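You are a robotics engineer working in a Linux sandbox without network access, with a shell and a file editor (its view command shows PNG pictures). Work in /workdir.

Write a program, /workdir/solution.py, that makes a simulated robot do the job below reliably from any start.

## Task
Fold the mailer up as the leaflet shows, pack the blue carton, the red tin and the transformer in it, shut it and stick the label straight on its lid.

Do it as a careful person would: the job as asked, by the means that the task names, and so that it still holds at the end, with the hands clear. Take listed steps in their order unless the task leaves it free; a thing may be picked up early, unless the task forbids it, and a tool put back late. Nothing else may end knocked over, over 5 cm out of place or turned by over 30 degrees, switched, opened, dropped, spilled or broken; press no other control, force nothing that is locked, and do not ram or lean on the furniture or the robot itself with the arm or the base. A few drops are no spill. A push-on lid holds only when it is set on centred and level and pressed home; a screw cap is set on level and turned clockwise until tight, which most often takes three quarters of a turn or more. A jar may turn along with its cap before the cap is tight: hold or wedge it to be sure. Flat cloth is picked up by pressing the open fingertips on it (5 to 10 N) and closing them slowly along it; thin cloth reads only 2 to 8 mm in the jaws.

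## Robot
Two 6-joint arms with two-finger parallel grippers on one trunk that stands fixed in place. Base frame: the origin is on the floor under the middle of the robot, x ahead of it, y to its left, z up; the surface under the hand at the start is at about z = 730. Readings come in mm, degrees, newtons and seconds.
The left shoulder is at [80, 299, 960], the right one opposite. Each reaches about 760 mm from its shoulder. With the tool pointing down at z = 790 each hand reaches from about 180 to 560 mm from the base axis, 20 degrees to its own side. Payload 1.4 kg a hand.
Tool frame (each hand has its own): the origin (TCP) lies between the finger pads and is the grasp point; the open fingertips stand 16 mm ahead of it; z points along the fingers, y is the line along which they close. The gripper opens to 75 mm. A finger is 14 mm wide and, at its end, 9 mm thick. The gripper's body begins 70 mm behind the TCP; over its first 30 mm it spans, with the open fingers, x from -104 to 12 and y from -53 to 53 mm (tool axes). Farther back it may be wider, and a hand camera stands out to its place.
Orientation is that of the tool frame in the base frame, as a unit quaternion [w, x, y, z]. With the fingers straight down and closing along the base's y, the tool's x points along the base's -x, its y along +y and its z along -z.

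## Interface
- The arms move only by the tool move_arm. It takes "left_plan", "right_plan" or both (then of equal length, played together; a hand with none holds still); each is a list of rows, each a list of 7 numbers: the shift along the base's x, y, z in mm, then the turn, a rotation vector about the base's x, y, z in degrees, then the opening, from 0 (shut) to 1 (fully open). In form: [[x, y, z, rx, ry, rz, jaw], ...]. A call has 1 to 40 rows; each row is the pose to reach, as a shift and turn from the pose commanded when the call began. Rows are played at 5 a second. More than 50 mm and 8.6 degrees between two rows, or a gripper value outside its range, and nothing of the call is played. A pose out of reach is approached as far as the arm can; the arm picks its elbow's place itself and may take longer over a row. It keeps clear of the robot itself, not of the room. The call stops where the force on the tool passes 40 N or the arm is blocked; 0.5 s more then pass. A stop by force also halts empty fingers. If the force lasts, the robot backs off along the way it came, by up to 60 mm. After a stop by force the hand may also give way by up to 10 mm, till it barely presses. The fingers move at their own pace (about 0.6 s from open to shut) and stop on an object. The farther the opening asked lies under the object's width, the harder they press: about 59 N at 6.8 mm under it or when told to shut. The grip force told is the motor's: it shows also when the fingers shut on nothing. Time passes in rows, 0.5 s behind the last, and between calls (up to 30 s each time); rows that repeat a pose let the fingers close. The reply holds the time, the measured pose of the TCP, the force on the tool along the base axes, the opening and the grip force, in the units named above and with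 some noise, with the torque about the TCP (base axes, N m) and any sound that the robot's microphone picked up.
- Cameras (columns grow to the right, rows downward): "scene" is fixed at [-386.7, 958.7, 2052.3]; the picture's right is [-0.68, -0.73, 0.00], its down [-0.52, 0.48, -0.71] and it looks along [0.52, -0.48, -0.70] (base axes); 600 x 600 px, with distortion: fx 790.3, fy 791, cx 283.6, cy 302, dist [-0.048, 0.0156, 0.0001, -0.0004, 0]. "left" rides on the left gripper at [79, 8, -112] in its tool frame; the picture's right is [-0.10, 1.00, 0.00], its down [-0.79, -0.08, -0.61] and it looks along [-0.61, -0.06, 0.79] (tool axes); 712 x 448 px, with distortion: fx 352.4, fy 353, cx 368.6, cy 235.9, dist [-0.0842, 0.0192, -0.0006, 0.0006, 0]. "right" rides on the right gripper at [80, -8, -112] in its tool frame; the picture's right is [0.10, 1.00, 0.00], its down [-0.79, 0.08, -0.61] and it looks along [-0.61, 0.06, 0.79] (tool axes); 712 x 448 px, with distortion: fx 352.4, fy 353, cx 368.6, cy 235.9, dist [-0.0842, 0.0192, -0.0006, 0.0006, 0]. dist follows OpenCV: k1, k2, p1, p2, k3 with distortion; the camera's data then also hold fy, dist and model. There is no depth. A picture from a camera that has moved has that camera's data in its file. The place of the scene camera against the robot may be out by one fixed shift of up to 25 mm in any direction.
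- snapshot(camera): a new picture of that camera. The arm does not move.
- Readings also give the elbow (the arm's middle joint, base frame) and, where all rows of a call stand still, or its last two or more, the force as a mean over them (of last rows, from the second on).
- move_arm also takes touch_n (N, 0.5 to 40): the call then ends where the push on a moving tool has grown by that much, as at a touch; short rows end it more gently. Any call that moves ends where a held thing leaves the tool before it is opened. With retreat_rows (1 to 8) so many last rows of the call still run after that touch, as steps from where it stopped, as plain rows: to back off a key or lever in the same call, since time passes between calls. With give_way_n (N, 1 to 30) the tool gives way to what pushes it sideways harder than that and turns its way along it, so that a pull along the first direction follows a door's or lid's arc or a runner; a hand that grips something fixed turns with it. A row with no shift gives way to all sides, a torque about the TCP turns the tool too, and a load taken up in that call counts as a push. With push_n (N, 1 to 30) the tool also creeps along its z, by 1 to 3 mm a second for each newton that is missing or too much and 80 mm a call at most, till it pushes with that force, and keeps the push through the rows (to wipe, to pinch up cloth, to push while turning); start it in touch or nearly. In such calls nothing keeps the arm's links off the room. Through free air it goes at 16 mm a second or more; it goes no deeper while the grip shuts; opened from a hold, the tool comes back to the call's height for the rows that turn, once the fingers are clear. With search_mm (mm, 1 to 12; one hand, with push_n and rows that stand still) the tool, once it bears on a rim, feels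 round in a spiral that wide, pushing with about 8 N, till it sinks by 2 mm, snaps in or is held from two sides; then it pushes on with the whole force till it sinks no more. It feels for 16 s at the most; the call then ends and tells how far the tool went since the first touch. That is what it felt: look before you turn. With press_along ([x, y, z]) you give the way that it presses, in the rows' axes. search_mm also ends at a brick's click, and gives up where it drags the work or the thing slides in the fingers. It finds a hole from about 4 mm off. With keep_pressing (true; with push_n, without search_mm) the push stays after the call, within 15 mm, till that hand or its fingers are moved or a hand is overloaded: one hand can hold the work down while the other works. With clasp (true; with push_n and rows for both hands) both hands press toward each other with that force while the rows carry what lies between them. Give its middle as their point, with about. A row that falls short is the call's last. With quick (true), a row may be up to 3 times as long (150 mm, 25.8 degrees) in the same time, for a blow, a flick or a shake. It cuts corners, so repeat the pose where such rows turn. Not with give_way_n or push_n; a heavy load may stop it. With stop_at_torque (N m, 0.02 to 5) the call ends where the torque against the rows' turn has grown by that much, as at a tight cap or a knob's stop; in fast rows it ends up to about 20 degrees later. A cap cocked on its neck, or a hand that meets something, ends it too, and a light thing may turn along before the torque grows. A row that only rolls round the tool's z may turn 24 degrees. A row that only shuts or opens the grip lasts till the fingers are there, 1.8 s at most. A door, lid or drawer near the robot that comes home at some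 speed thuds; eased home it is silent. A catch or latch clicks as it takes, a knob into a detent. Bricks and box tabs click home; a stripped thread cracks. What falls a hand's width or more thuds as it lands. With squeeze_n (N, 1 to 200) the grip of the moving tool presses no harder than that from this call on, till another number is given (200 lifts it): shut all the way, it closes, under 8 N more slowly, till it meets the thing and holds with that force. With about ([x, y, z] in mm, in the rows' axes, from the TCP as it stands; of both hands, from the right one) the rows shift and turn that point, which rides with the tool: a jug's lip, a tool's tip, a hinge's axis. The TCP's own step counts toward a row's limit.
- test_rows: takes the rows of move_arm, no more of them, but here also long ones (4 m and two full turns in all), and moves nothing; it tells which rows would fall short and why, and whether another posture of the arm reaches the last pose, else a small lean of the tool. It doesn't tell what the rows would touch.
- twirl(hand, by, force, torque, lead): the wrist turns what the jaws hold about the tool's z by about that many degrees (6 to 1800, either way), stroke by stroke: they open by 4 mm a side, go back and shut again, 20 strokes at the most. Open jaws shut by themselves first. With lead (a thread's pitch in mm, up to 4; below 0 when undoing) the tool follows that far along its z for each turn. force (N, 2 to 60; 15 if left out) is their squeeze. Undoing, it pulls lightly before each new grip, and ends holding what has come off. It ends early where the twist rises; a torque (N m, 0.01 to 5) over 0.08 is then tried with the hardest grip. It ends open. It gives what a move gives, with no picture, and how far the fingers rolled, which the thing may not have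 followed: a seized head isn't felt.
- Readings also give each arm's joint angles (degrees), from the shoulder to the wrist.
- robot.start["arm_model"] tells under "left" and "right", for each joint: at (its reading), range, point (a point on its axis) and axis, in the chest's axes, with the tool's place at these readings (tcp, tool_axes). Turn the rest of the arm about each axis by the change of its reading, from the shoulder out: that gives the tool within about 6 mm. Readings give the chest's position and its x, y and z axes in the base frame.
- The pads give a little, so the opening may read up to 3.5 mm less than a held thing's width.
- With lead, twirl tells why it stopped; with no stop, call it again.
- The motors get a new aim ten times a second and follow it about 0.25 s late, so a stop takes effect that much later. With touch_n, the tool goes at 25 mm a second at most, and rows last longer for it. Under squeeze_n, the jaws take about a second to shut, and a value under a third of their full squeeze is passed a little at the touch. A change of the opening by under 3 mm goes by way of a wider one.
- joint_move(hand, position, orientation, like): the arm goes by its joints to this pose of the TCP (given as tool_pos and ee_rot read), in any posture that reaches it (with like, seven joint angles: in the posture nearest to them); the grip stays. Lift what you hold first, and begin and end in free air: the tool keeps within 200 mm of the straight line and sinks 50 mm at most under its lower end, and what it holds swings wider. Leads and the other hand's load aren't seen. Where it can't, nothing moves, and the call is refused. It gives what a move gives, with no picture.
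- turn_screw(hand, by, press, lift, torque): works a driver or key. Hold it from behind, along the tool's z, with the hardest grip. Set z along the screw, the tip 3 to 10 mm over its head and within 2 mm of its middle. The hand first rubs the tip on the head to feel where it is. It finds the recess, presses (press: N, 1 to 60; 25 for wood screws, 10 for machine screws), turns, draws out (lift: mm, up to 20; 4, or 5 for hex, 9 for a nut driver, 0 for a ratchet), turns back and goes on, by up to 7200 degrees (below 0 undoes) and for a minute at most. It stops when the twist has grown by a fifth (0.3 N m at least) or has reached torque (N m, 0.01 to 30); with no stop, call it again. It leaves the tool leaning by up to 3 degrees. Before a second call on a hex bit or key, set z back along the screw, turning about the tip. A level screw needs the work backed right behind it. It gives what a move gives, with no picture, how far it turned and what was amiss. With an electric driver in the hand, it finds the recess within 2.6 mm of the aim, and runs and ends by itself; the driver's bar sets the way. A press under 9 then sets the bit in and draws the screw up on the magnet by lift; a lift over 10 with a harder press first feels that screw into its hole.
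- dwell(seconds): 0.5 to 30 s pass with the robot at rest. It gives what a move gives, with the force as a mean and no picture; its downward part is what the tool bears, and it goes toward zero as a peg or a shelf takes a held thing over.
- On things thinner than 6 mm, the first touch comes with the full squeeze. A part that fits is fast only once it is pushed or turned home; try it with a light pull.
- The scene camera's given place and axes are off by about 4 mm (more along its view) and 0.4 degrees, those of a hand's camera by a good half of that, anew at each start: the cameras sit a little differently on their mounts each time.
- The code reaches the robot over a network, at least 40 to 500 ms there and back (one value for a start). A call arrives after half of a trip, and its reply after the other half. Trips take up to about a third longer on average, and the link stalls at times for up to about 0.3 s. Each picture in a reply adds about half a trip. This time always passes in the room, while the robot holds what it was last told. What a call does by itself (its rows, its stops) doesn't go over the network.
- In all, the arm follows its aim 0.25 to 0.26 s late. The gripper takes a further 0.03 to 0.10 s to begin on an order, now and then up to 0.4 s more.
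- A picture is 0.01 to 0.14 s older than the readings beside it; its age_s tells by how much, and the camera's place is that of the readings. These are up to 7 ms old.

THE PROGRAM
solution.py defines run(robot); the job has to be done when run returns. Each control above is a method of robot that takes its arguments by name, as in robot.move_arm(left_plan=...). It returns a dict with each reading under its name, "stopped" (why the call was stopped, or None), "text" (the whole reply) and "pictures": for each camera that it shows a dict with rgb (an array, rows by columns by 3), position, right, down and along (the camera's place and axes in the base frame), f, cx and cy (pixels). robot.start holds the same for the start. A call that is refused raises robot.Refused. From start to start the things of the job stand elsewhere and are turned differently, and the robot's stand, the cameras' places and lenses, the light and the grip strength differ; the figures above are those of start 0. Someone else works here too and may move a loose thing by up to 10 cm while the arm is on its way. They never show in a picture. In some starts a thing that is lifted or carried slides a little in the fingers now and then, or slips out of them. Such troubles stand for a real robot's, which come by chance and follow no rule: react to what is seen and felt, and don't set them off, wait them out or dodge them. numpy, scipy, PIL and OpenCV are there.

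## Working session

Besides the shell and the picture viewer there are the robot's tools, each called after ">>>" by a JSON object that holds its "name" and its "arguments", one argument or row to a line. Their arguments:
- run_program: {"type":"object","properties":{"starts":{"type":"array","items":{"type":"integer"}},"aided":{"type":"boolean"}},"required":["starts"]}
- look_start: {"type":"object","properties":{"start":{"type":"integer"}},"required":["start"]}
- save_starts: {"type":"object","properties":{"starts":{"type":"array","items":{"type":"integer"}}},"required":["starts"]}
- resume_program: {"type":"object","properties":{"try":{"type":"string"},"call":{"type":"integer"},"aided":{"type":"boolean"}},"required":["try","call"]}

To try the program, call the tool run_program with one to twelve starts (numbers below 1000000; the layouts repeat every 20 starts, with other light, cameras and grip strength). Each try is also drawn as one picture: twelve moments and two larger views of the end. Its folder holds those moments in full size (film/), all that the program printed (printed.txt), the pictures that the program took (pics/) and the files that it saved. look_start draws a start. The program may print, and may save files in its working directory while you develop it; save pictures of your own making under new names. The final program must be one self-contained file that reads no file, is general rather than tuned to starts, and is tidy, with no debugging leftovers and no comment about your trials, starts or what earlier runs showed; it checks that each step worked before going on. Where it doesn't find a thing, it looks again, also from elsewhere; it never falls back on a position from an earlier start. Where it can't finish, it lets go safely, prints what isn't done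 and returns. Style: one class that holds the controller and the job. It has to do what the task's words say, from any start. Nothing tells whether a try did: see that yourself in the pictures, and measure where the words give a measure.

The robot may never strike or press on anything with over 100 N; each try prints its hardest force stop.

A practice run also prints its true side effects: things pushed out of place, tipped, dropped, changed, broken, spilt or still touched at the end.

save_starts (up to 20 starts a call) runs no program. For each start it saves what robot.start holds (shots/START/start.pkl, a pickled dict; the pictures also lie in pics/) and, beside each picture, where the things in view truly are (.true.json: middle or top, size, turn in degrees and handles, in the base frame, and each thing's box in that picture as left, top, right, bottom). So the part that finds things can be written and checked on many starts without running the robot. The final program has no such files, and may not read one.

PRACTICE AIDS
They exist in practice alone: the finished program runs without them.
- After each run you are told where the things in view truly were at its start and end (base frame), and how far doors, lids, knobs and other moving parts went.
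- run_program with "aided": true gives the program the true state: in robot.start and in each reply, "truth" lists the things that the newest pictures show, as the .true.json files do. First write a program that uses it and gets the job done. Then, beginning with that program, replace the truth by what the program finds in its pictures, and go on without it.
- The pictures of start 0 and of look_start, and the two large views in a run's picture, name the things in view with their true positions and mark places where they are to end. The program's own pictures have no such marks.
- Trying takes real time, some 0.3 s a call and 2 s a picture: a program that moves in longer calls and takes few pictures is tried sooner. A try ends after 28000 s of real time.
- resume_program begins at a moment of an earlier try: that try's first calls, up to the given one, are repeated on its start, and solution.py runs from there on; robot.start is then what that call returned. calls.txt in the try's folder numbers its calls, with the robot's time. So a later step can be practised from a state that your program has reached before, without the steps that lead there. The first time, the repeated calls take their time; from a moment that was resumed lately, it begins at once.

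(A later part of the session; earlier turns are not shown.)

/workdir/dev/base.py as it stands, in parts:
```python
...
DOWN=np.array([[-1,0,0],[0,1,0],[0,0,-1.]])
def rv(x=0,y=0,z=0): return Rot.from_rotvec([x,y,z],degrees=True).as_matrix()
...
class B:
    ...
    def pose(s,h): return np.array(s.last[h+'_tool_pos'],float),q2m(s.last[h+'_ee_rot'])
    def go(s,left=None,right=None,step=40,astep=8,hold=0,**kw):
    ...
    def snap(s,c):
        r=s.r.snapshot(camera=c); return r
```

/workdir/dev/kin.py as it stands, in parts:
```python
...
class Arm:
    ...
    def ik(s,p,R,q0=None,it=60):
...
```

View /workdir/pics/m.png

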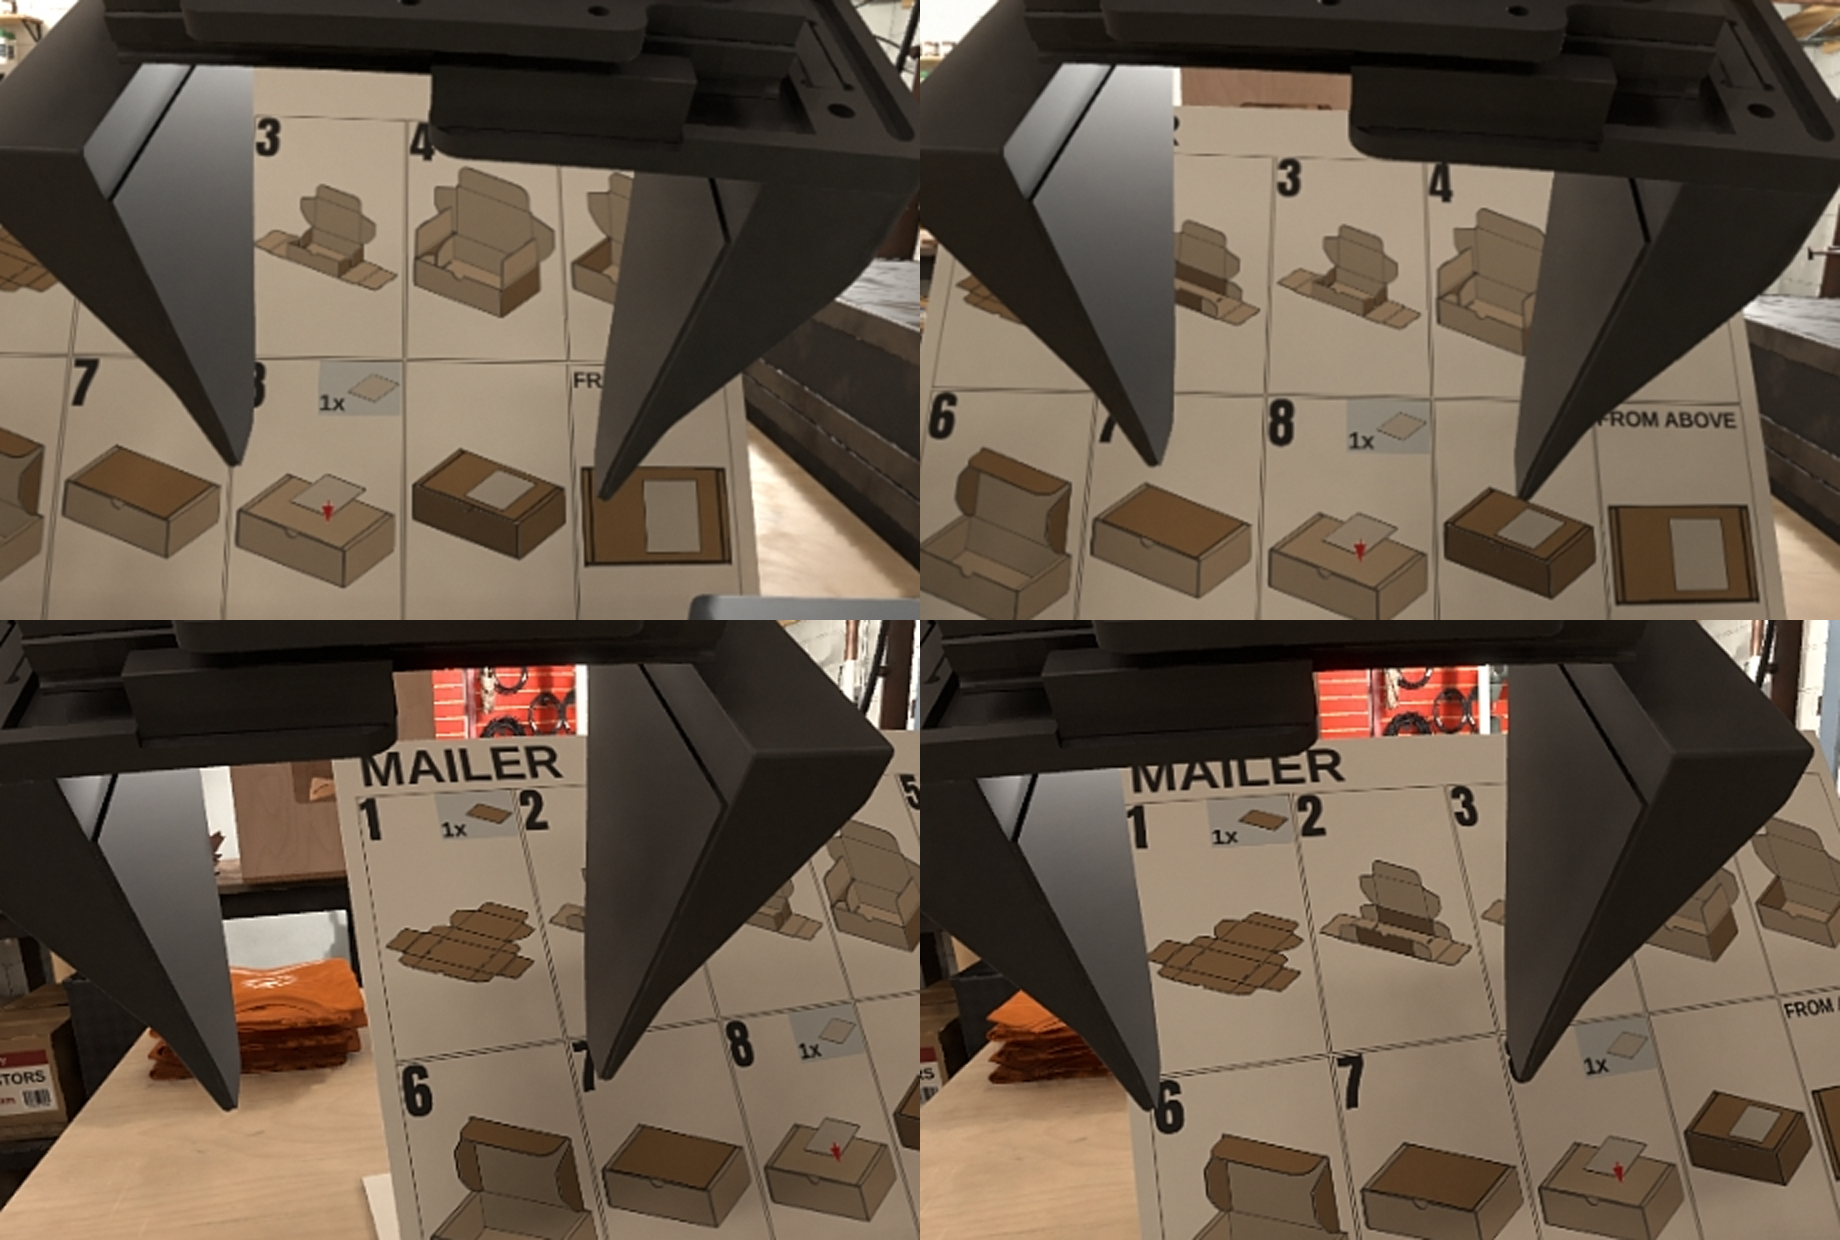

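```bash
cd /workdir
cat dev/base.py > solution.py; sed 's/^import.*//;s/^from.*//' dev/kin.py >> solution.py; cat >> solution.py <<'E'
def run(robot):
    b=B(robot); rng=np.random.default_rng(1)
    M=np.array([t for t in robot.start['truth'] if t['name']=='mailer'][0]['centre'])
    log=[]
    park={'left':[250,380,1000],'right':[250,-330,1000]}
    b.go(left=(park['left'],DOWN),right=(park['right'],DOWN))
    for h in('left','right'):
        A=Arm(robot.start,h); sg=1 if h=='left' else -1
        k=0
        while k<22:
            R=rv(z=rng.uniform(-70,30)*sg)@rv(y=rng.uniform(-30,25))@rv(x=rng.uniform(-25,25))@DOWN
            aim=M+np.array([rng.uniform(-60,100),rng.uniform(-60,60),0])
            d=R@np.array([-0.42,0,0.9])
            p=aim-d*rng.uniform(210,330)-R@np.array([79,0,-112])
            if p[2]<790 or p[0]<220 or p[0]>M[0]+150: continue
            q,e=A.ik(p,R)
            if e>0.5 or q[2]<0.5 or np.min(np.minimum(q-A.rng[:,0],A.rng[:,1]-q))<0.15: continue
            k+=1
            r=b.go(**{h:(p,R)},hold=1)
            if 'short' in r['text'] or r['stopped']:
                print(r['text']); b.cmd[h][:2]=b.pose(h)
            s=b.snap(h)
            log.append(dict(h=h,cmd=(p,R),r={k:v for k,v in r.items() if k!='pictures'},pic=s['pictures'][h],truth=s['truth']))
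        b.go(**{h:(park[h],DOWN)})
    s=b.snap('scene')
    pickle.dump(dict(log=log,start=robot.start,scene=s),open('calib.pkl','wb'))
E
```

```text
(no output)
```

>>> {"name": "run_program", "arguments": {
  "starts": [9,4],
  "aided": true
}}

```text
start 9: the program ran to its end; ended at 109 s after 92 calls; force stops 0; side effects: none; picture: runs/005_start9/film.png
truly, at the start (base frame, mm): mailer middle [324.0, 65.0, 742.0], turned -90.0 degrees; blue carton middle [545.0, 303.0, 752.0], turned 91.0 degrees; mailer inside top [328.0, 65.0, 744.0], turned -90.0 degrees; red tin middle [370.0, 329.0, 751.0], turned -144.0 degrees; transformer middle [545.0, 369.0, 752.0], turned 177.0 degrees; label middle [492.0, -210.0, 816.0], turned -90.0 degrees; mailer right front ear middle [237.0, -51.0, 742.0], turned to -0.0 degrees (shut 90.0, open 0.0); mailer right outer wall middle [324.0, -58.0, 742.0], turned to 0.0 degrees (shut 90.0, open 0.0); mailer right wall top middle [324.0, -90.0, 742.0], turned to -0.0 degrees (shut 90.0, open 0.0); mailer right inner wall middle [324.0, -122.0, 742.0], turned to -0.0 degrees (shut 90.0, open 0.0); mailer left inner wall middle [324.0, 252.0, 742.0], turned to -0.0 degrees (shut 90.0, open 0.0); mailer front wall middle [236.0, 65.0, 742.0], turned to 0.0 degrees (shut 90.0, open 0.0); mailer left wall top middle [324.0, 220.0, 742.0], turned to -0.0 degrees (shut 90.0, open 0.0); mailer right back ear middle [411.0, -51.0, 742.0], turned to 0.0 degrees (shut 90.0, open 0.0); mailer left outer wall middle [324.0, 187.0, 742.0], turned to 0.0 degrees (shut 90.0, open 0.0); packing board middle [394.0, 65.0, 735.0], turned -90.0 degrees
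truly, at the end (base frame, mm): mailer middle [324.0, 65.0, 742.0], turned -90.0 degrees; blue carton middle [545.0, 303.0, 752.0], turned 91.0 degrees; mailer inside top [328.0, 65.0, 744.0], turned -90.0 degrees; label middle [492.0, -210.0, 816.0], turned -90.0 degrees; mailer left inner wall middle [324.0, 252.0, 742.0], turned to -0.0 degrees (shut 90.0, open 0.0); mailer left wall top middle [324.0, 220.0, 742.0], turned to -0.0 degrees (shut 90.0, open 0.0); mailer left front ear middle [237.0, 181.0, 742.0], turned to -0.0 degrees (shut 90.0, open 0.0); mailer left outer wall middle [324.0, 187.0, 742.0], turned to 0.0 degrees (shut 90.0, open 0.0); mailer right inner wall middle [324.0, -122.0, 742.0], turned to -0.0 degrees (shut 90.0, open 0.0); cable reeler supply drum middle [70.0, 680.0, 1030.0], turned to 0.0 degrees (shut 0.0, open 360.0); mailer right wall top middle [324.0, -90.0, 742.0], turned to -0.0 degrees (shut 90.0, open 0.0); mailer left back ear middle [411.0, 181.0, 742.0], turned to 0.0 degrees (shut 90.0, open 0.0); label feeder middle [530.0, -210.0, 778.0], turned -90.0 degrees; mailer right front ear middle [237.0, -51.0, 742.0], turned to -0.0 degrees (shut 90.0, open 0.0); mailer right outer wall middle [324.0, -58.0, 742.0], turned to 0.0 degrees (shut 90.0, open 0.0); cable reeler crank middle [506.0, 680.0, 1042.0], turned to 0.0 degrees (shut 0.0, open 360.0)
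truly, parts that move: mailer right front ear turns from 90 (shut) to 0 (open) degrees: -0 at the start, -0 to -0 on the way, -0 at the end; mailer right outer wall turns from 90 (shut) to 0 (open) degrees: 0 at the start, 0 to 0 on the way, 0 at the end; mailer right wall top turns from 90 (shut) to 0 (open) degrees: -0 at the start, -0 to -0 on the way, -0 at the end; mailer right inner wall turns from 90 (shut) to 0 (open) degrees: -0 at the start, -0 to -0 on the way, -0 at the end; mailer left inner wall turns from 90 (shut) to 0 (open) degrees: -0 at the start, -0 to -0 on the way, -0 at the end; mailer front wall turns from 90 (shut) to 0 (open) degrees: 0 at the start, 0 to 0 on the way, 0 at the end; mailer left wall top turns from 90 (shut) to 0 (open) degrees: -0 at the start, -0 to -0 on the way, -0 at the end; mailer right back ear turns from 90 (shut) to 0 (open) degrees: 0 at the start, 0 to 0 on the way, 0 at the end
clock: 85.7
left_tool_pos: [249.0, 378.0, 997.5]
left_ee_rot: [0.002, -0.003, 1.0, -0.001]
left_wrist_force: [-0.1, 0.5, 0.3]
left_moment: [-0.02, -0.02, 0.06]
left_width: 75.3
left_grasp_force: 0.0
left_joint angles: [-18.7, -5.7, 0.0, 106.0, 79.6, 89.8, -18.3]
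left_elbow: [53.9, 298.4, 1224.0]
right_tool_pos: [252.4, 91.9, 808.8]
right_ee_rot: [0.271, -0.473, 0.838, 0.027]
right_wrist_force: [2.6, 5.8, 5.2]
right_moment: [-0.87, 0.65, -0.09]
right_width: 74.5
right_grasp_force: 0.2
right_joint angles: [69.7, 32.3, 0.0, 106.7, 14.0, 107.2, 6.6]
right_elbow: [119.9, -149.3, 1179.4]
right hand out of reach, approached as far as the arm can: row 1 (row 1: the arm would meet the robot's body; short by 21.0 mm and 5.0 degrees)
right joints allow a turn about the tool's z of: [0.0, -20.0]
chest position: [0.2, 0.0, 960.0]
chest axes: [[1.0, 0.0, 0.0], [0.0, 1.0, 0.0], [0.0, 0.0, 1.0]]

start 4: the program ran to its end; ended at 112 s after 92 calls; force stops 0; side effects: none; picture: runs/005_start4/film.png
truly, at the start (base frame, mm): mailer middle [374.0, 165.0, 742.0], turned -90.0 degrees; blue carton middle [579.0, 379.0, 752.0], turned 161.0 degrees; mailer inside top [378.0, 165.0, 744.0], turned -90.0 degrees; red tin middle [667.0, 456.0, 749.0], turned 16.0 degrees; transformer middle [441.0, 494.0, 752.0], turned 135.0 degrees; label middle [542.0, -110.0, 816.0], turned -90.0 degrees; mailer left inner wall middle [374.0, 352.0, 742.0], turned to -0.0 degrees (shut 90.0, open 0.0); mailer left wall top middle [374.0, 320.0, 742.0], turned to -0.0 degrees (shut 90.0, open 0.0); mailer left outer wall middle [374.0, 287.0, 742.0], turned to 0.0 degrees (shut 90.0, open 0.0); mailer left front ear middle [287.0, 281.0, 742.0], turned to -0.0 degrees (shut 90.0, open 0.0); mailer left back ear middle [461.0, 281.0, 742.0], turned to 0.0 degrees (shut 90.0, open 0.0); mailer front wall middle [286.0, 165.0, 742.0], turned to 0.0 degrees (shut 90.0, open 0.0); mailer left lid wing middle [550.0, 268.0, 742.0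], turned to 0.0 degrees (shut 90.0, open 0.0); packing board middle [444.0, 165.0, 735.0], turned -90.0 degrees; mailer back wall middle [462.0, 165.0, 742.0], turned to -0.0 degrees (shut 90.0, open 0.0); mailer lid middle [549.0, 165.0, 742.0], turned to -0.0 degrees (shut 90.0, open 0.0)
truly, at the end (base frame, mm): mailer middle [374.0, 165.0, 742.0], turned -90.0 degrees; blue carton middle [579.0, 379.0, 752.0], turned 161.0 degrees; mailer inside top [378.0, 165.0, 744.0], turned -90.0 degrees; red tin middle [667.0, 456.0, 749.0], turned 16.0 degrees; transformer middle [441.0, 494.0, 752.0], turned 135.0 degrees; mailer left front ear middle [287.0, 281.0, 742.0], turned to -0.0 degrees (shut 90.0, open 0.0); mailer left inner wall middle [374.0, 352.0, 742.0], turned to -0.0 degrees (shut 90.0, open 0.0); mailer left wall top middle [374.0, 320.0, 742.0], turned to -0.0 degrees (shut 90.0, open 0.0); mailer left outer wall middle [374.0, 287.0, 742.0], turned to 0.0 degrees (shut 90.0, open 0.0); mailer front wall middle [286.0, 165.0, 742.0], turned to 0.0 degrees (shut 90.0, open 0.0); mailer left back ear middle [461.0, 281.0, 742.0], turned to 0.0 degrees (shut 90.0, open 0.0); packing board middle [444.0, 165.0, 735.0], turned -90.0 degrees; mailer back wall middle [462.0, 165.0, 742.0], turned to -0.0 degrees (shut 90.0, open 0.0); mailer left lid wing middle [550.0, 268.0, 742.0], turned to 0.0 degrees (shut 90.0, open 0.0); mailer right inner wall middle [374.0, -22.0, 742.0], turned to -0.0 degrees (shut 90.0, open 0.0); cable reeler supply drum middle [120.0, 780.0, 1030.0], turned to 0.0 degrees (shut 0.0, open 360.0)
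truly, parts that move: mailer left inner wall turns from 90 (shut) to 0 (open) degrees: -0 at the start, -0 to -0 on the way, -0 at the end; mailer left wall top turns from 90 (shut) to 0 (open) degrees: -0 at the start, -0 to -0 on the way, -0 at the end; mailer left outer wall turns from 90 (shut) to 0 (open) degrees: 0 at the start, 0 to 0 on the way, 0 at the end; mailer left front ear turns from 90 (shut) to 0 (open) degrees: -0 at the start, -0 to -0 on the way, -0 at the end; mailer left back ear turns from 90 (shut) to 0 (open) degrees: 0 at the start, 0 to 0 on the way, 0 at the end; mailer front wall turns from 90 (shut) to 0 (open) degrees: 0 at the start, 0 to 0 on the way, 0 at the end; mailer left lid wing turns from 90 (shut) to 0 (open) degrees: 0 at the start, 0 to 0 on the way, 0 at the end; mailer back wall turns from 90 (shut) to 0 (open) degrees: -0 at the start, -0 to -0 on the way, -0 at the end
```

```bash
cd /workdir; ls runs runs/*start4
```

```text
runs:
002_start1
003_start9
004_start9
005_start4
005_start9

runs/005_start4:
calib.pkl
calls.txt
film
film.png
pics
printed.txt
solution.py
```

```bash
cd /workdir; cat > dev/vis.py <<'E'
import numpy as np,cv2,pickle
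from scipy.spatial.transform import Rotation as Rot
class Cam:
    def __init__(s,pic):
        s.rgb=pic['rgb']; s.p=np.array(pic['position'],float)
        s.R=Rot.from_matrix(np.array([pic['right'],pic['down'],pic['along']]).T).as_matrix()
        s.K=np.array([[pic['f'],0,pic['cx']],[0,pic.get('fy',pic['f']),pic['cy']],[0,0,1.]]); s.d=np.array(pic['dist'],float)
    def proj(s,P,p=None,R=None):
        p=s.p if p is None else p; R=s.R if R is None else R
        c=(np.asarray(P,float)-p)@R; z=np.maximum(c[...,2],1e-3); x=c[...,0]/z;y=c[...,1]/z
        r2=np.minimum(x*x+y*y,3.0);k1,k2,p1,p2,k3=s.d; g=1+r2*(k1+r2*(k2+r2*k3))
        xd=x*g+2*p1*x*y+p2*(r2+2*x*x);yd=y*g+p1*(r2+2*y*y)+2*p2*x*y
        return np.stack([s.K[0,0]*xd+s.K[0,2],s.K[1,1]*yd+s.K[1,2]],-1)
    def ray(s,uv):
        n=cv2.undistortPointsIter(np.asarray(uv,float).reshape(-1,1,2),s.K,s.d,None,None,(3,30,1e-8)).reshape(-1,2)
        return np.c_[n,np.ones(len(n))]@s.R.T
    def onz(s,uv,z):
        d=s.ray(uv); return s.p+d*((z-s.p[2])/d[:,2])[:,None]
    def ortho(s,c,z,ext=(-140,310,-240,240),k=2):
        xs=np.arange(ext[1],ext[0],-1/k);ys=np.arange(ext[3],ext[2],-1/k)
        X,Y=np.meshgrid(xs,ys,indexing='ij')
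        uv=s.proj(np.stack([X+c[0],Y+c[1],X*0+z],-1)).astype(np.float32)
        return cv2.remap(s.rgb,uv[...,0],uv[...,1],cv2.INTER_CUBIC)
E
cat > /tmp/a.py <<'E'
import sys;sys.path.insert(0,'dev')
from vis import *
D=pickle.load(open('runs/005_start9/calib.pkl','rb'))
ims=[Cam(l['pic']).ortho((324,65),744,k=0.6) for l in D['log'][::2]][:20]
for im in ims:
    cv2.rectangle(im,(int((240-93)*.6),int((310-59)*.6)),(int((240+93)*.6),int((310+59)*.6)),(255,0,0),1)
cv2.imwrite('pics/m.png',np.vstack([np.hstack(ims[i*5:i*5+5]) for i in range(4)])[...,::-1])
E
python3 /tmp/a.py
```

```text
(no output)
```

View /workdir/pics/m.png

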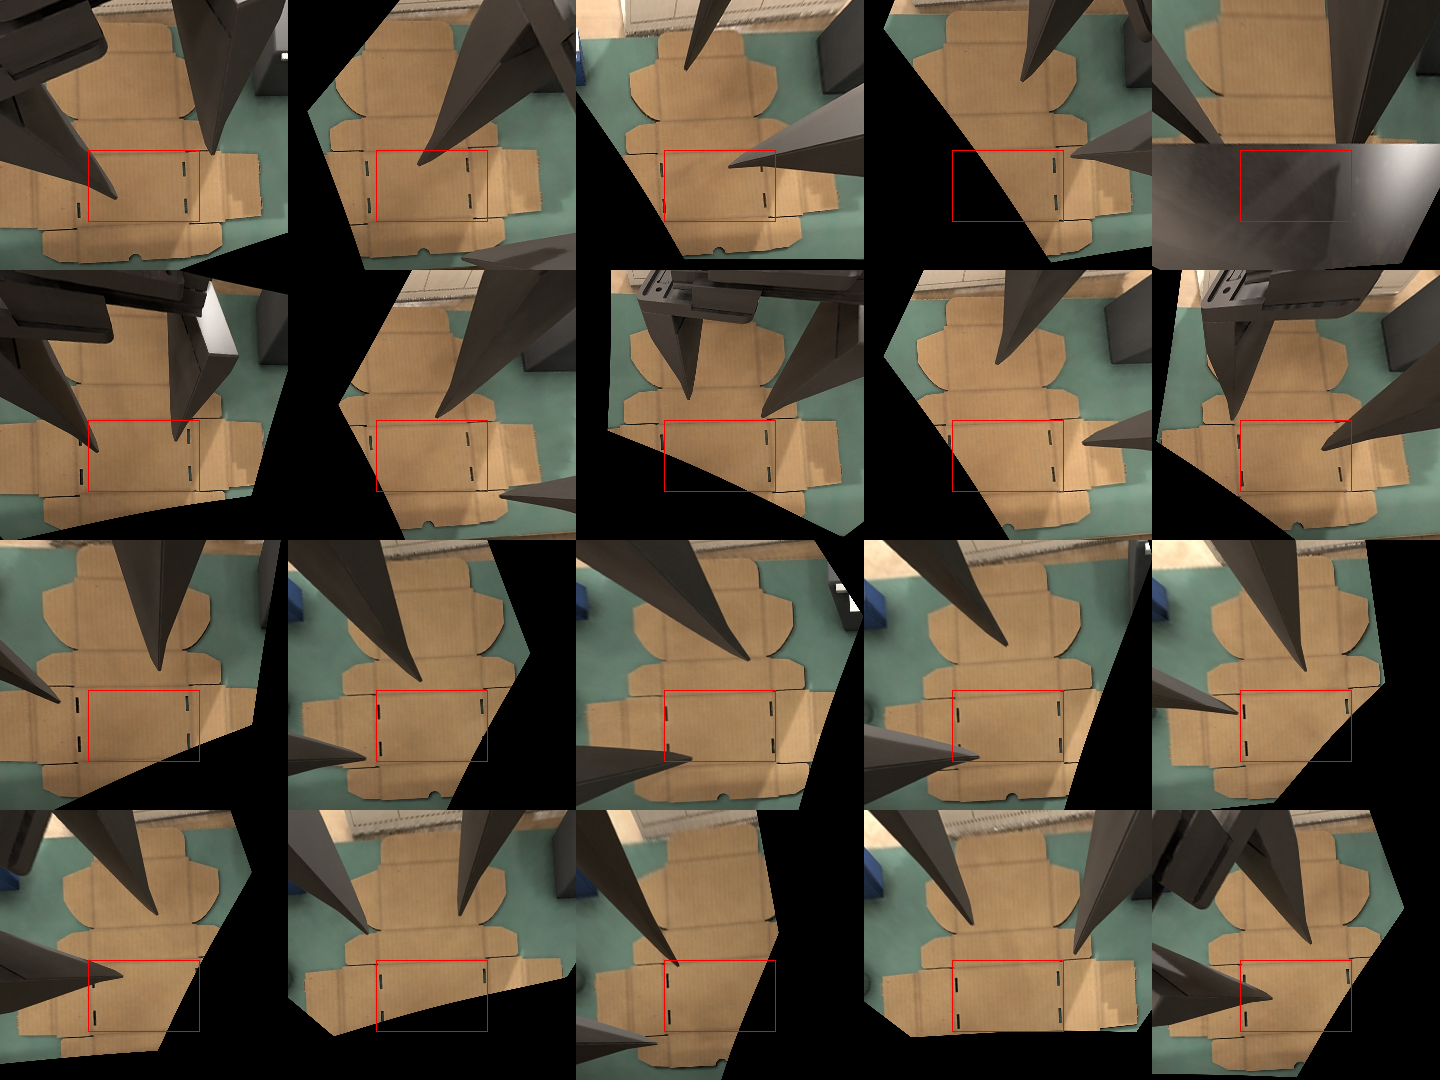

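```bash
cd /workdir; cat > /tmp/a.py <<'E'
import sys;sys.path.insert(0,'dev')
from vis import *
D=pickle.load(open('runs/005_start9/calib.pkl','rb'))
c=Cam(D['scene']['pictures']['scene'])
k=3
im=c.ortho((324,65),744,k=k).copy()
for x in range(-140,310,20):
    cv2.putText(im,str(x),(0,int((310-x)*k)),0,0.4,(255,255,0),1)
    for y in range(-240,240,20):
        cv2.circle(im,(int((240-y)*k),int((310-x)*k)),1,(255,0,0),-1)
for y in range(-240,240,20): cv2.putText(im,str(y),(int((240-y)*k)-10,12),0,0.4,(255,255,0),1)
cv2.imwrite('pics/m.png',im[...,::-1])
E
python3 /tmp/a.py
```

```text
(no output)
```

View /workdir/pics/m.png

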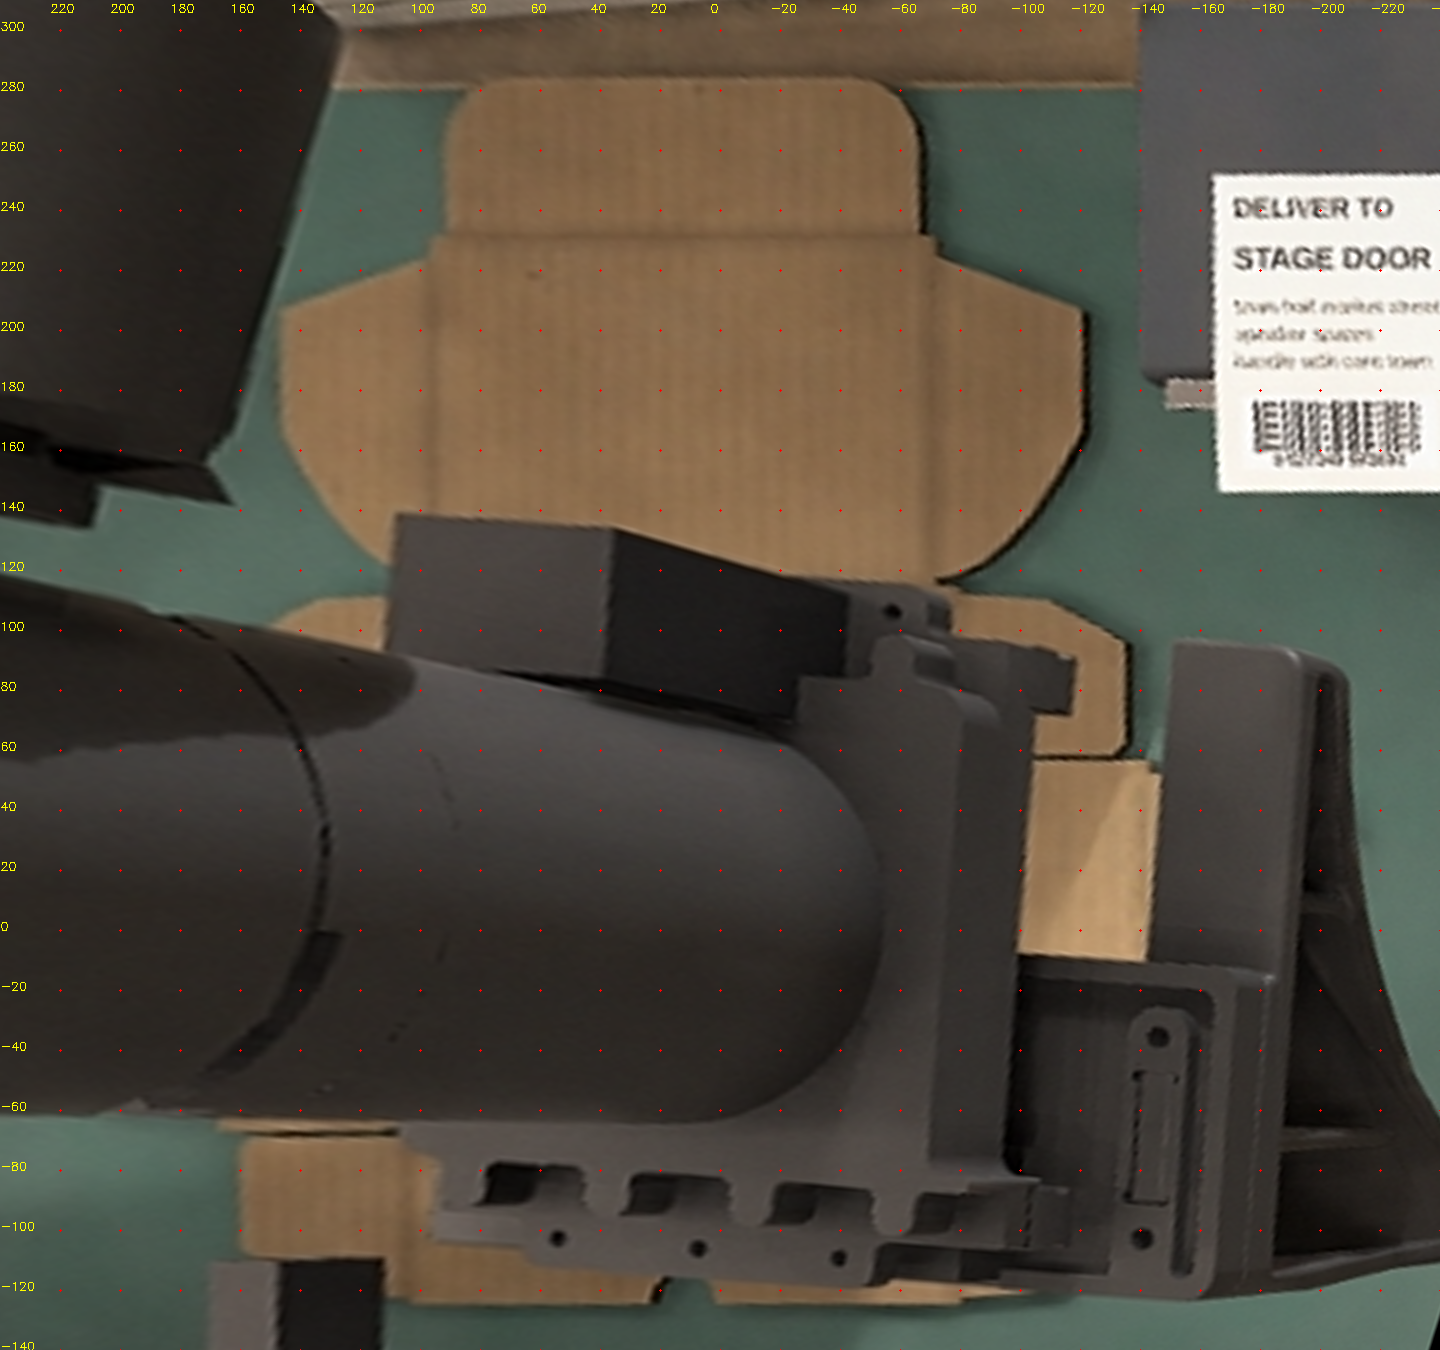

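```bash
cd /workdir; sed -i "s/D\['scene'\]/D['start']/; s/(324,65)/(320,77)/" /tmp/a.py; python3 /tmp/a.py
```

```text
(no output)
```

View /workdir/pics/m.png

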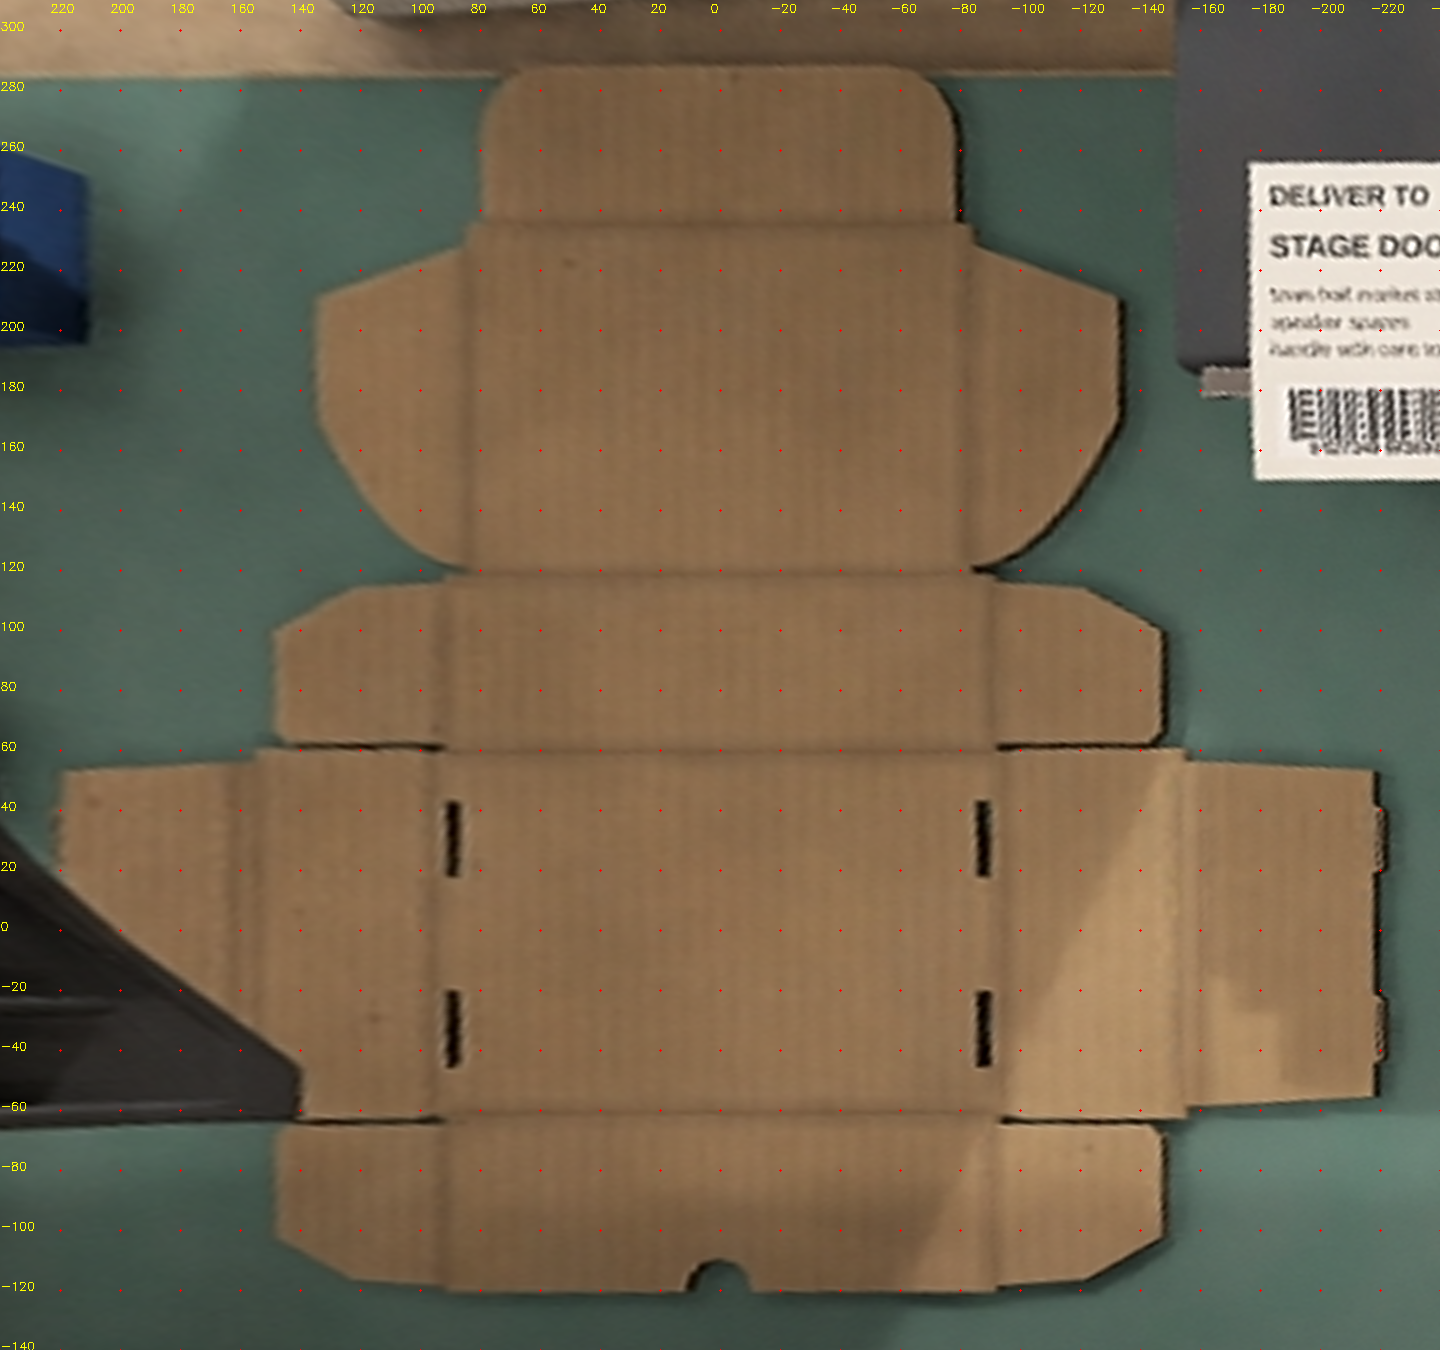

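```bash
cd /workdir; cat >> dev/vis.py <<'E'

HALF=np.array([(-107,0),(-108.5,5.3),(-112.3,9.1),(-117.5,10.5),(-117.5,90),(-115.5,90),(-113.5,120),(-99.5,146),(-66,146),(-62,142),
 (-59.5,142),(-59.5,151.5),(-56,151.5),(-53,215.5),(-42,215.5),(-41,219),(-21,219),(-20,215.5),(20,215.5),(21,219),(41,219),(42,215.5),(53,215.5),(56,151.5),(59.5,151.5),(59.5,142),
 (62,142),(66,146),(99.5,146),(113.5,120),(115.5,90),(117.5,90),(119,82),(122,94),(128,104),(137,113),(151,123),(168,132),(208,132),(226,82),(232,82),(232,78),(265,78),(274,75),(281,69),(284,60),(284,0)],float)
def outline(H=HALF): return np.vstack([H,H[-2:0:-1]*[1,-1]])
def samples(poly,step=5,minlen=7):
    P=[];N=[];I=[]
    for i,(a,b) in enumerate(zip(poly,np.roll(poly,-1,0))):
        L=np.linalg.norm(b-a)
        if L<minlen: continue
        t=(b-a)/L; n=max(1,int((L-3)/step))
        for u in (np.arange(n)+.5)/n:
            u=(1.5+u*(L-3))/L
            P.append(a+(b-a)*u);N.append([-t[1],t[0]]);I.append((i,u))
    return np.array(P),np.array(N),np.array(I)
def feat(rgb):
    f=rgb.astype(np.float32)
    return np.log((f[...,0]+8)/(f[...,1]+8)),f[...,0]-f[...,2]*0.5-f[...,1]*0.5
def interp(im,uv):
    return cv2.remap(im,uv[...,0].astype(np.float32),uv[...,1].astype(np.float32),cv2.INTER_LINEAR,borderValue=0)
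def edges(cam,A,Bn,P,N,p,R,rng):
    u=cam.proj(P,p,R); T=np.cross(N,[0,0,1.]); t=cam.proj(P+T*.5,p,R)-u; t/=np.linalg.norm(t,axis=1)[:,None]+1e-9
    n=np.c_[t[:,1],-t[:,0]]; n*=np.sign(np.sum(n*(cam.proj(P+N*.5,p,R)-u),1))[:,None]
    s=np.arange(-rng-6,rng+6.01,.5)
    g=u[:,None]+s[None,:,None]*n[:,None]
    a=sum(interp(A,g+k*t[:,None]) for k in(-1,0,1))/3; b=sum(interp(Bn,g+k*t[:,None]) for k in(-1,0,1))/3
    i=np.arange(12,len(s)-12)
    gr=b[:,i-2]-b[:,i+2]
    ok=(a[:,i-6]>.12)&(np.minimum(a[:,i+8],a[:,i+12])<-.08)
    sc=gr*ok
    j=sc.argmax(1); r=np.arange(len(P))
    j1=np.clip(j,1,len(i)-2); y0,y1,y2=gr[r,j1-1],gr[r,j1],gr[r,j1+1]
    off=s[i][j1]+.5*np.clip(.5*(y0-y2)/np.minimum(y0-2*y1+y2,-1e-6),-1,1)
    h,w=A.shape
    good=(sc[r,j]>6)&(u[:,0]>8)&(u[:,0]<w-8)&(u[:,1]>8)&(u[:,1]<h-8)&(((P-p)@R)[:,2]>0.5*np.linalg.norm(P-p,axis=1))
    return u+off[:,None]*n,n,good
from scipy.optimize import least_squares
def pnp(cam,P,N,p,R,rngs=(25,15,8,4,3)):
    A,Bn=feat(cam.rgb)
    for rng in rngs:
        e,n,g=edges(cam,A,Bn,P,N,p,R,rng)
        if g.sum()<20: return None
        def f(x): return np.r_[np.sum((cam.proj(P[g],p+x[:3],Rot.from_rotvec(x[3:]/200).as_matrix()@R)-e[g])*n[g],1),x*(0.01 if rng<10 else .1)]
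        o=least_squares(f,np.zeros(6),loss='cauchy',f_scale=max(.5,rng/5))
        p=p+o.x[:3];R=Rot.from_rotvec(o.x[3:]/200).as_matrix()@R
    return p,R,e,n,g,o.fun[:-6]
E
cat > /tmp/a.py <<'E'
import sys;sys.path.insert(0,'dev')
from vis import *
H=HALF.copy()
DD=[(pickle.load(open('runs/005_start9/calib.pkl','rb')),(324,65)),(pickle.load(open('runs/005_start4/calib.pkl','rb')),(374,165))]
P2,N2,I=samples(outline(H)); 
if np.sum(P2*N2)<0: N2=-N2
res=[];acc={}
for D,c in DD:
  P=np.c_[P2+c,np.full(len(P2),743.6)];N=np.c_[N2,0*P2[:,0]]
  for l in D['log']:
    cam=Cam(l['pic']); o=pnp(cam,P,N,cam.p,cam.R)
    if o is None: print('none');res.append(None);continue
    p,R,e,n,g,r=o
    res.append((p,R,g.sum(),np.median(abs(r))))
    print(l['h'],g.sum(),'%.2f'%np.median(abs(r)),(p-cam.p).round(1),Rot.from_matrix(R@cam.R.T).as_rotvec(degrees=True).round(1))
    if np.median(abs(r))<.5 and g.sum()>60:
        cam.p,cam.R=p,R; W=cam.onz(e[g],743.6); d=np.sum((W-P[g])*N[g],1)
        for (i,u),dd in zip(I[g],d):
            nh=len(H); i=int(i)
            if i>=nh-1: i=2*(nh-1)-1-i;u=1-u
            acc.setdefault(i,[]).append((u,dd))
for i in sorted(acc):
    a=np.array(acc[i]); lo=a[a[:,0]<=.5,1];hi=a[a[:,0]>=.5,1]
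    print(H[i],H[i+1],len(a),np.round([np.median(lo),np.median(hi)],1))
pickle.dump(res,open('/tmp/res.pkl','wb'))
E
python3 /tmp/a.py 2>/dev/null
```

```text
left 149 0.20 [-5.3 -0.5  0.6] [-2.7 -1.2 -3. ]
left 156 0.25 [-4.   0.5  0.1] [-1.1 -0.6 -3.1]
left 121 0.19 [-1.1 -1.6 -4.7] [-2.8 -1.1 -3.2]
left 154 0.24 [-4.6 -0.8  0.4] [-1.6  0.8 -2.5]
left 146 0.22 [-0.4  0.9  0.5] [-0.6 -1.5 -3.4]
left 152 0.19 [-0.3  1.   0.3] [-0.7 -2.3 -3.6]
left 98 0.23 [-0.5 -2.2 -5.2] [-2.   0.2 -2.5]
left 104 0.27 [-4.5  2.7 -2.9] [-3.4 -1.4 -2.6]
left 59 0.11 [-10.4  -2.5   0.3] [-1.4  1.3 -2.4]
left 136 0.34 [-0.4  1.7 -7. ] [-3.1 -1.6 -2.6]
left 89 0.28 [-0.7 -1.  -0.9] [-2.8  0.2 -2.3]
left 131 0.28 [-4.1  2.   0.8] [-1.2 -1.  -3.3]
left 98 0.12 [ 1.  -2.7 -3. ] [-2.2 -2.8 -3.2]
left 100 0.26 [-1.9  2.  -3. ] [-2.  -2.6 -3.4]
left 122 0.27 [-3.3  3.5 -6.2] [-3.3 -2.3 -2.7]
left 93 0.13 [-7.6  0.5  1.2] [-1.4 -1.3 -3.2]
left 144 0.20 [ 0.5  1.2 -6. ] [-2.7 -2.8 -3.1]
left 169 0.31 [-2.1  2.5 -1.9] [-3.2 -0.7 -3. ]
left 138 0.24 [-2.5  2.5 -6.5] [-2.6 -3.7 -2.3]
left 96 0.18 [-5.2  3.3 -1.2] [-1.7 -2.2 -3.4]
left 144 0.34 [-6.8 -2.8  0.5] [-2.2  0.4 -2.4]
left 120 0.31 [-2.4  3.9 -9.3] [-3.8 -3.  -2.3]
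right 132 0.22 [-5.9 -1.   1. ] [ 0.2 -0.1 -2.9]
right 110 0.20 [3.6 8.9 0.3] [-1.6  0.3 -2.7]
right 166 0.14 [-7.4 -0.4  2.1] [-0.4  0.1 -2.8]
right 108 0.32 [-6.2  3.  -1.3] [ 0.7 -1.2 -2.8]
right 151 0.16 [-6.1 -0.8 -0.3] [ 1.1 -0.2 -2.9]
right 134 0.24 [-7.1  1.5 -0.8] [ 1.1 -0.8 -2.5]
right 141 0.24 [-4.8 -0.4  1.7] [ 0.1  0.4 -3. ]
right 105 0.45 [-5.   1.1 -0.1] [ 0.2 -0.6 -3.2]
right 98 0.36 [-6.5  2.1 -0.7] [ 0.2 -0.5 -3.1]
right 150 0.31 [-5.8  3.4  0. ] [-0.3 -1.  -2.9]
right 107 0.19 [-3.3  4.5  0. ] [ 0.5 -0.9 -2.9]
right 78 0.10 [-5.8  1.5 -1.7] [ 1.2 -0.  -2.8]
right 82 0.12 [-6.6  1.8 -0.8] [ 1.1 -0.  -2.7]
right 148 0.24 [-4.6  1.1  1. ] [-0.8 -0.8 -3. ]
right 130 0.26 [-1.3 -1.2  0.6] [ 1.  -0.1 -2.5]
right 157 0.22 [-5.8  0.6  0.8] [ 0.3 -0.4 -3.2]
right 116 0.18 [-5.   2.1  0.1] [ 0.1 -0.8 -3.2]
right 109 0.10 [-2.9  2.3  1.1] [ 1.  -0.2 -2.7]
right 153 0.23 [-6.7  1.9  0.7] [ 0.1 -0.8 -2.9]
right 176 0.18 [-6.6  0.8  0.4] [-0.  -0.6 -2.8]
right 121 0.17 [-4.7  1.8  0.1] [-0.  -0.8 -3. ]
right 136 0.29 [-1.4  2.1  1.7] [ 0.3 -0.1 -3. ]
left 177 0.30 [-8.  -0.   2.7] [-3.4 -1.4  0.4]
left 153 0.20 [-6.4  2.2 -2.2] [-3.6 -1.7 -0.5]
left 148 0.25 [-5.2  0.   2.1] [-3.1 -1.6  0.7]
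left 158 0.27 [-7.3  2.  -0.3] [-3.3 -1.9 -0.5]
left 140 0.22 [-7.   3.5 -5.2] [-3.6 -2.6  0.4]
left 161 0.29 [-8.6 -0.4  0.6] [-3.6 -0.4  0.5]
left 126 0.20 [-3.8  5.2 -0.4] [-2.7 -3.  -0.9]
left 158 0.17 [-4.6  4.2  0.1] [-2.4 -3.2 -0.8]
left 102 0.23 [-8.1  1.5 -6.3] [-3.4 -1.4  0.8]
left 181 0.26 [-7.6 -2.   4.1] [-3.3 -0.9  0.7]
left 93 0.28 [-6.7  3.3 -2.8] [-2.7 -2.7  1.3]
left 179 0.33 [-9.7 -4.7  1.6] [-3.5  0.2  0.9]
left 178 0.24 [-8.8  0.9  2.7] [-3.3 -0.9 -0.3]
left 132 0.30 [-7.6  5.  -7. ] [-3.5 -2.9  0.9]
left 93 0.26 [-2.6 -0.4 -1.2] [-3.  -1.2  1.5]
left 175 0.28 [-10.6  -2.4   7.1] [-3.3 -0.1 -0.2]
left 143 0.31 [-7.2  3.2  1.7] [-2.8 -2.2 -0.4]
left 101 0.13 [-4.5  3.4 -3.2] [-2.8 -3.3  0.4]
left 96 0.23 [-10.7  -1.7   1.2] [-1.7 -3.   1.3]
left 95 0.13 [-9.5  2.5  4.4] [-3.1 -1.7 -0.1]
left 143 0.18 [-5.4  5.3 -5.3] [-2.9 -3.4  0.6]
left 164 0.23 [-5.3  3.5 -2.3] [-3.5 -1.9  0.9]
right 133 0.23 [-7.9  8.5  0.2] [-0.1 -3.3 -0. ]
right 123 0.16 [-8.1  7.8  1.3] [-0.  -3.5 -0. ]
right 160 0.14 [-5.   5.2  3.6] [-0.9 -3.5 -0.1]
right 141 0.16 [-8.4  6.7  3. ] [ 0.4 -3.2 -0. ]
right 123 0.24 [-6.2  7.6  1.6] [-0.6 -3.4 -0.8]
right 182 0.24 [-6.2  7.9  0.2] [-0.3 -3.3 -0.2]
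right 97 0.16 [-8.2  8.8  0.5] [ 0.6 -3.2 -0.6]
right 186 0.28 [-5.6  5.5  1.1] [ 0.1 -3.3 -0.6]
right 116 0.16 [-8.3  7.1  0.4] [-0.2 -3.4 -0.3]
right 145 0.23 [-5.6  6.2  1.5] [-0.  -3.4 -0.2]
right 114 0.14 [-8.1  8.4 -0.2] [ 0.1 -3.4 -0.4]
right 176 0.19 [-7.6  7.   0. ] [-0.2 -3.7  0.3]
right 177 0.33 [-4.8  6.4 -0.6] [-0.1 -3.4 -0.1]
right 121 0.18 [-7.2  8.8 -0.9] [-0.7 -3.7 -0.4]
right 156 0.26 [-6.6  6.5 -1.4] [ 0.1 -3.5  0.3]
right 121 0.23 [-7.4  7.7 -2.5] [-1.3 -3.5  0.4]
right 147 0.21 [-6.9  5.5  2.7] [ 0.1 -3.3 -0.3]
right 158 0.27 [-7.   7.7 -0.6] [-0.2 -3.6 -0.1]
right 145 0.28 [-6.8  8.5 -0.6] [-0.  -3.5 -0.3]
right 111 0.43 [-5.6  7.5 -2.6] [-0.6 -3.5  0.1]
right 113 0.21 [-5.6  7.  -0.3] [-0.3 -3.2 -0.5]
right 160 0.32 [-4.8  7.4 -0.9] [-0.1 -3.4 -0.1]
[-117.5   10.5] [-117.5   90. ] 1215 [ 0. -0.]
[-115.5   90. ] [-113.5  120. ] 381 [0. 0.]
[-113.5  120. ] [-99.5 146. ] 384 [ 0.1 -0. ]
[-99.5 146. ] [-66. 146.] 538 [0.1 0.1]
[-59.5 142. ] [-59.5 151.5] 66 [1. 1.]
[-56.  151.5] [-53.  215.5] 1010 [0.8 0.6]
[-53.  215.5] [-42.  215.5] 72 [0.3 0.3]
[-41. 219.] [-21. 219.] 237 [-0.6 -0.6]
[-20.  215.5] [ 20.  215.5] 615 [0.1 0.1]
[ 21. 219.] [ 41. 219.] 276 [-0.8 -0.8]
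[ 42.  215.5] [ 53.  215.5] 90 [-0.1 -0.1]
[ 53.  215.5] [ 56.  151.5] 1232 [0.6 0.6]
[ 59.5 151.5] [ 59.5 142. ] 117 [1.1 1.1]
[ 66. 146.] [ 99.5 146. ] 729 [-0.2 -0.2]
[ 99.5 146. ] [113.5 120. ] 647 [-0.1  0. ]
[113.5 120. ] [115.5  90. ] 646 [-0.  -0.1]
[122.  94.] [128. 104.] 134 [0.1 0.1]
[128. 104.] [137. 113.] 127 [-0.4 -0.4]
[137. 113.] [151. 123.] 247 [-0.5 -0.6]
[151. 123.] [168. 132.] 358 [-0.4 -0.3]
[168. 132.] [208. 132.] 770 [-0.2 -0.2]
[208. 132.] [226.  82.] 1106 [0.3 0.1]
[232.  78.] [265.  78.] 613 [-0. -0.]
[265.  78.] [274.  75.] 59 [-0.3 -0.3]
```

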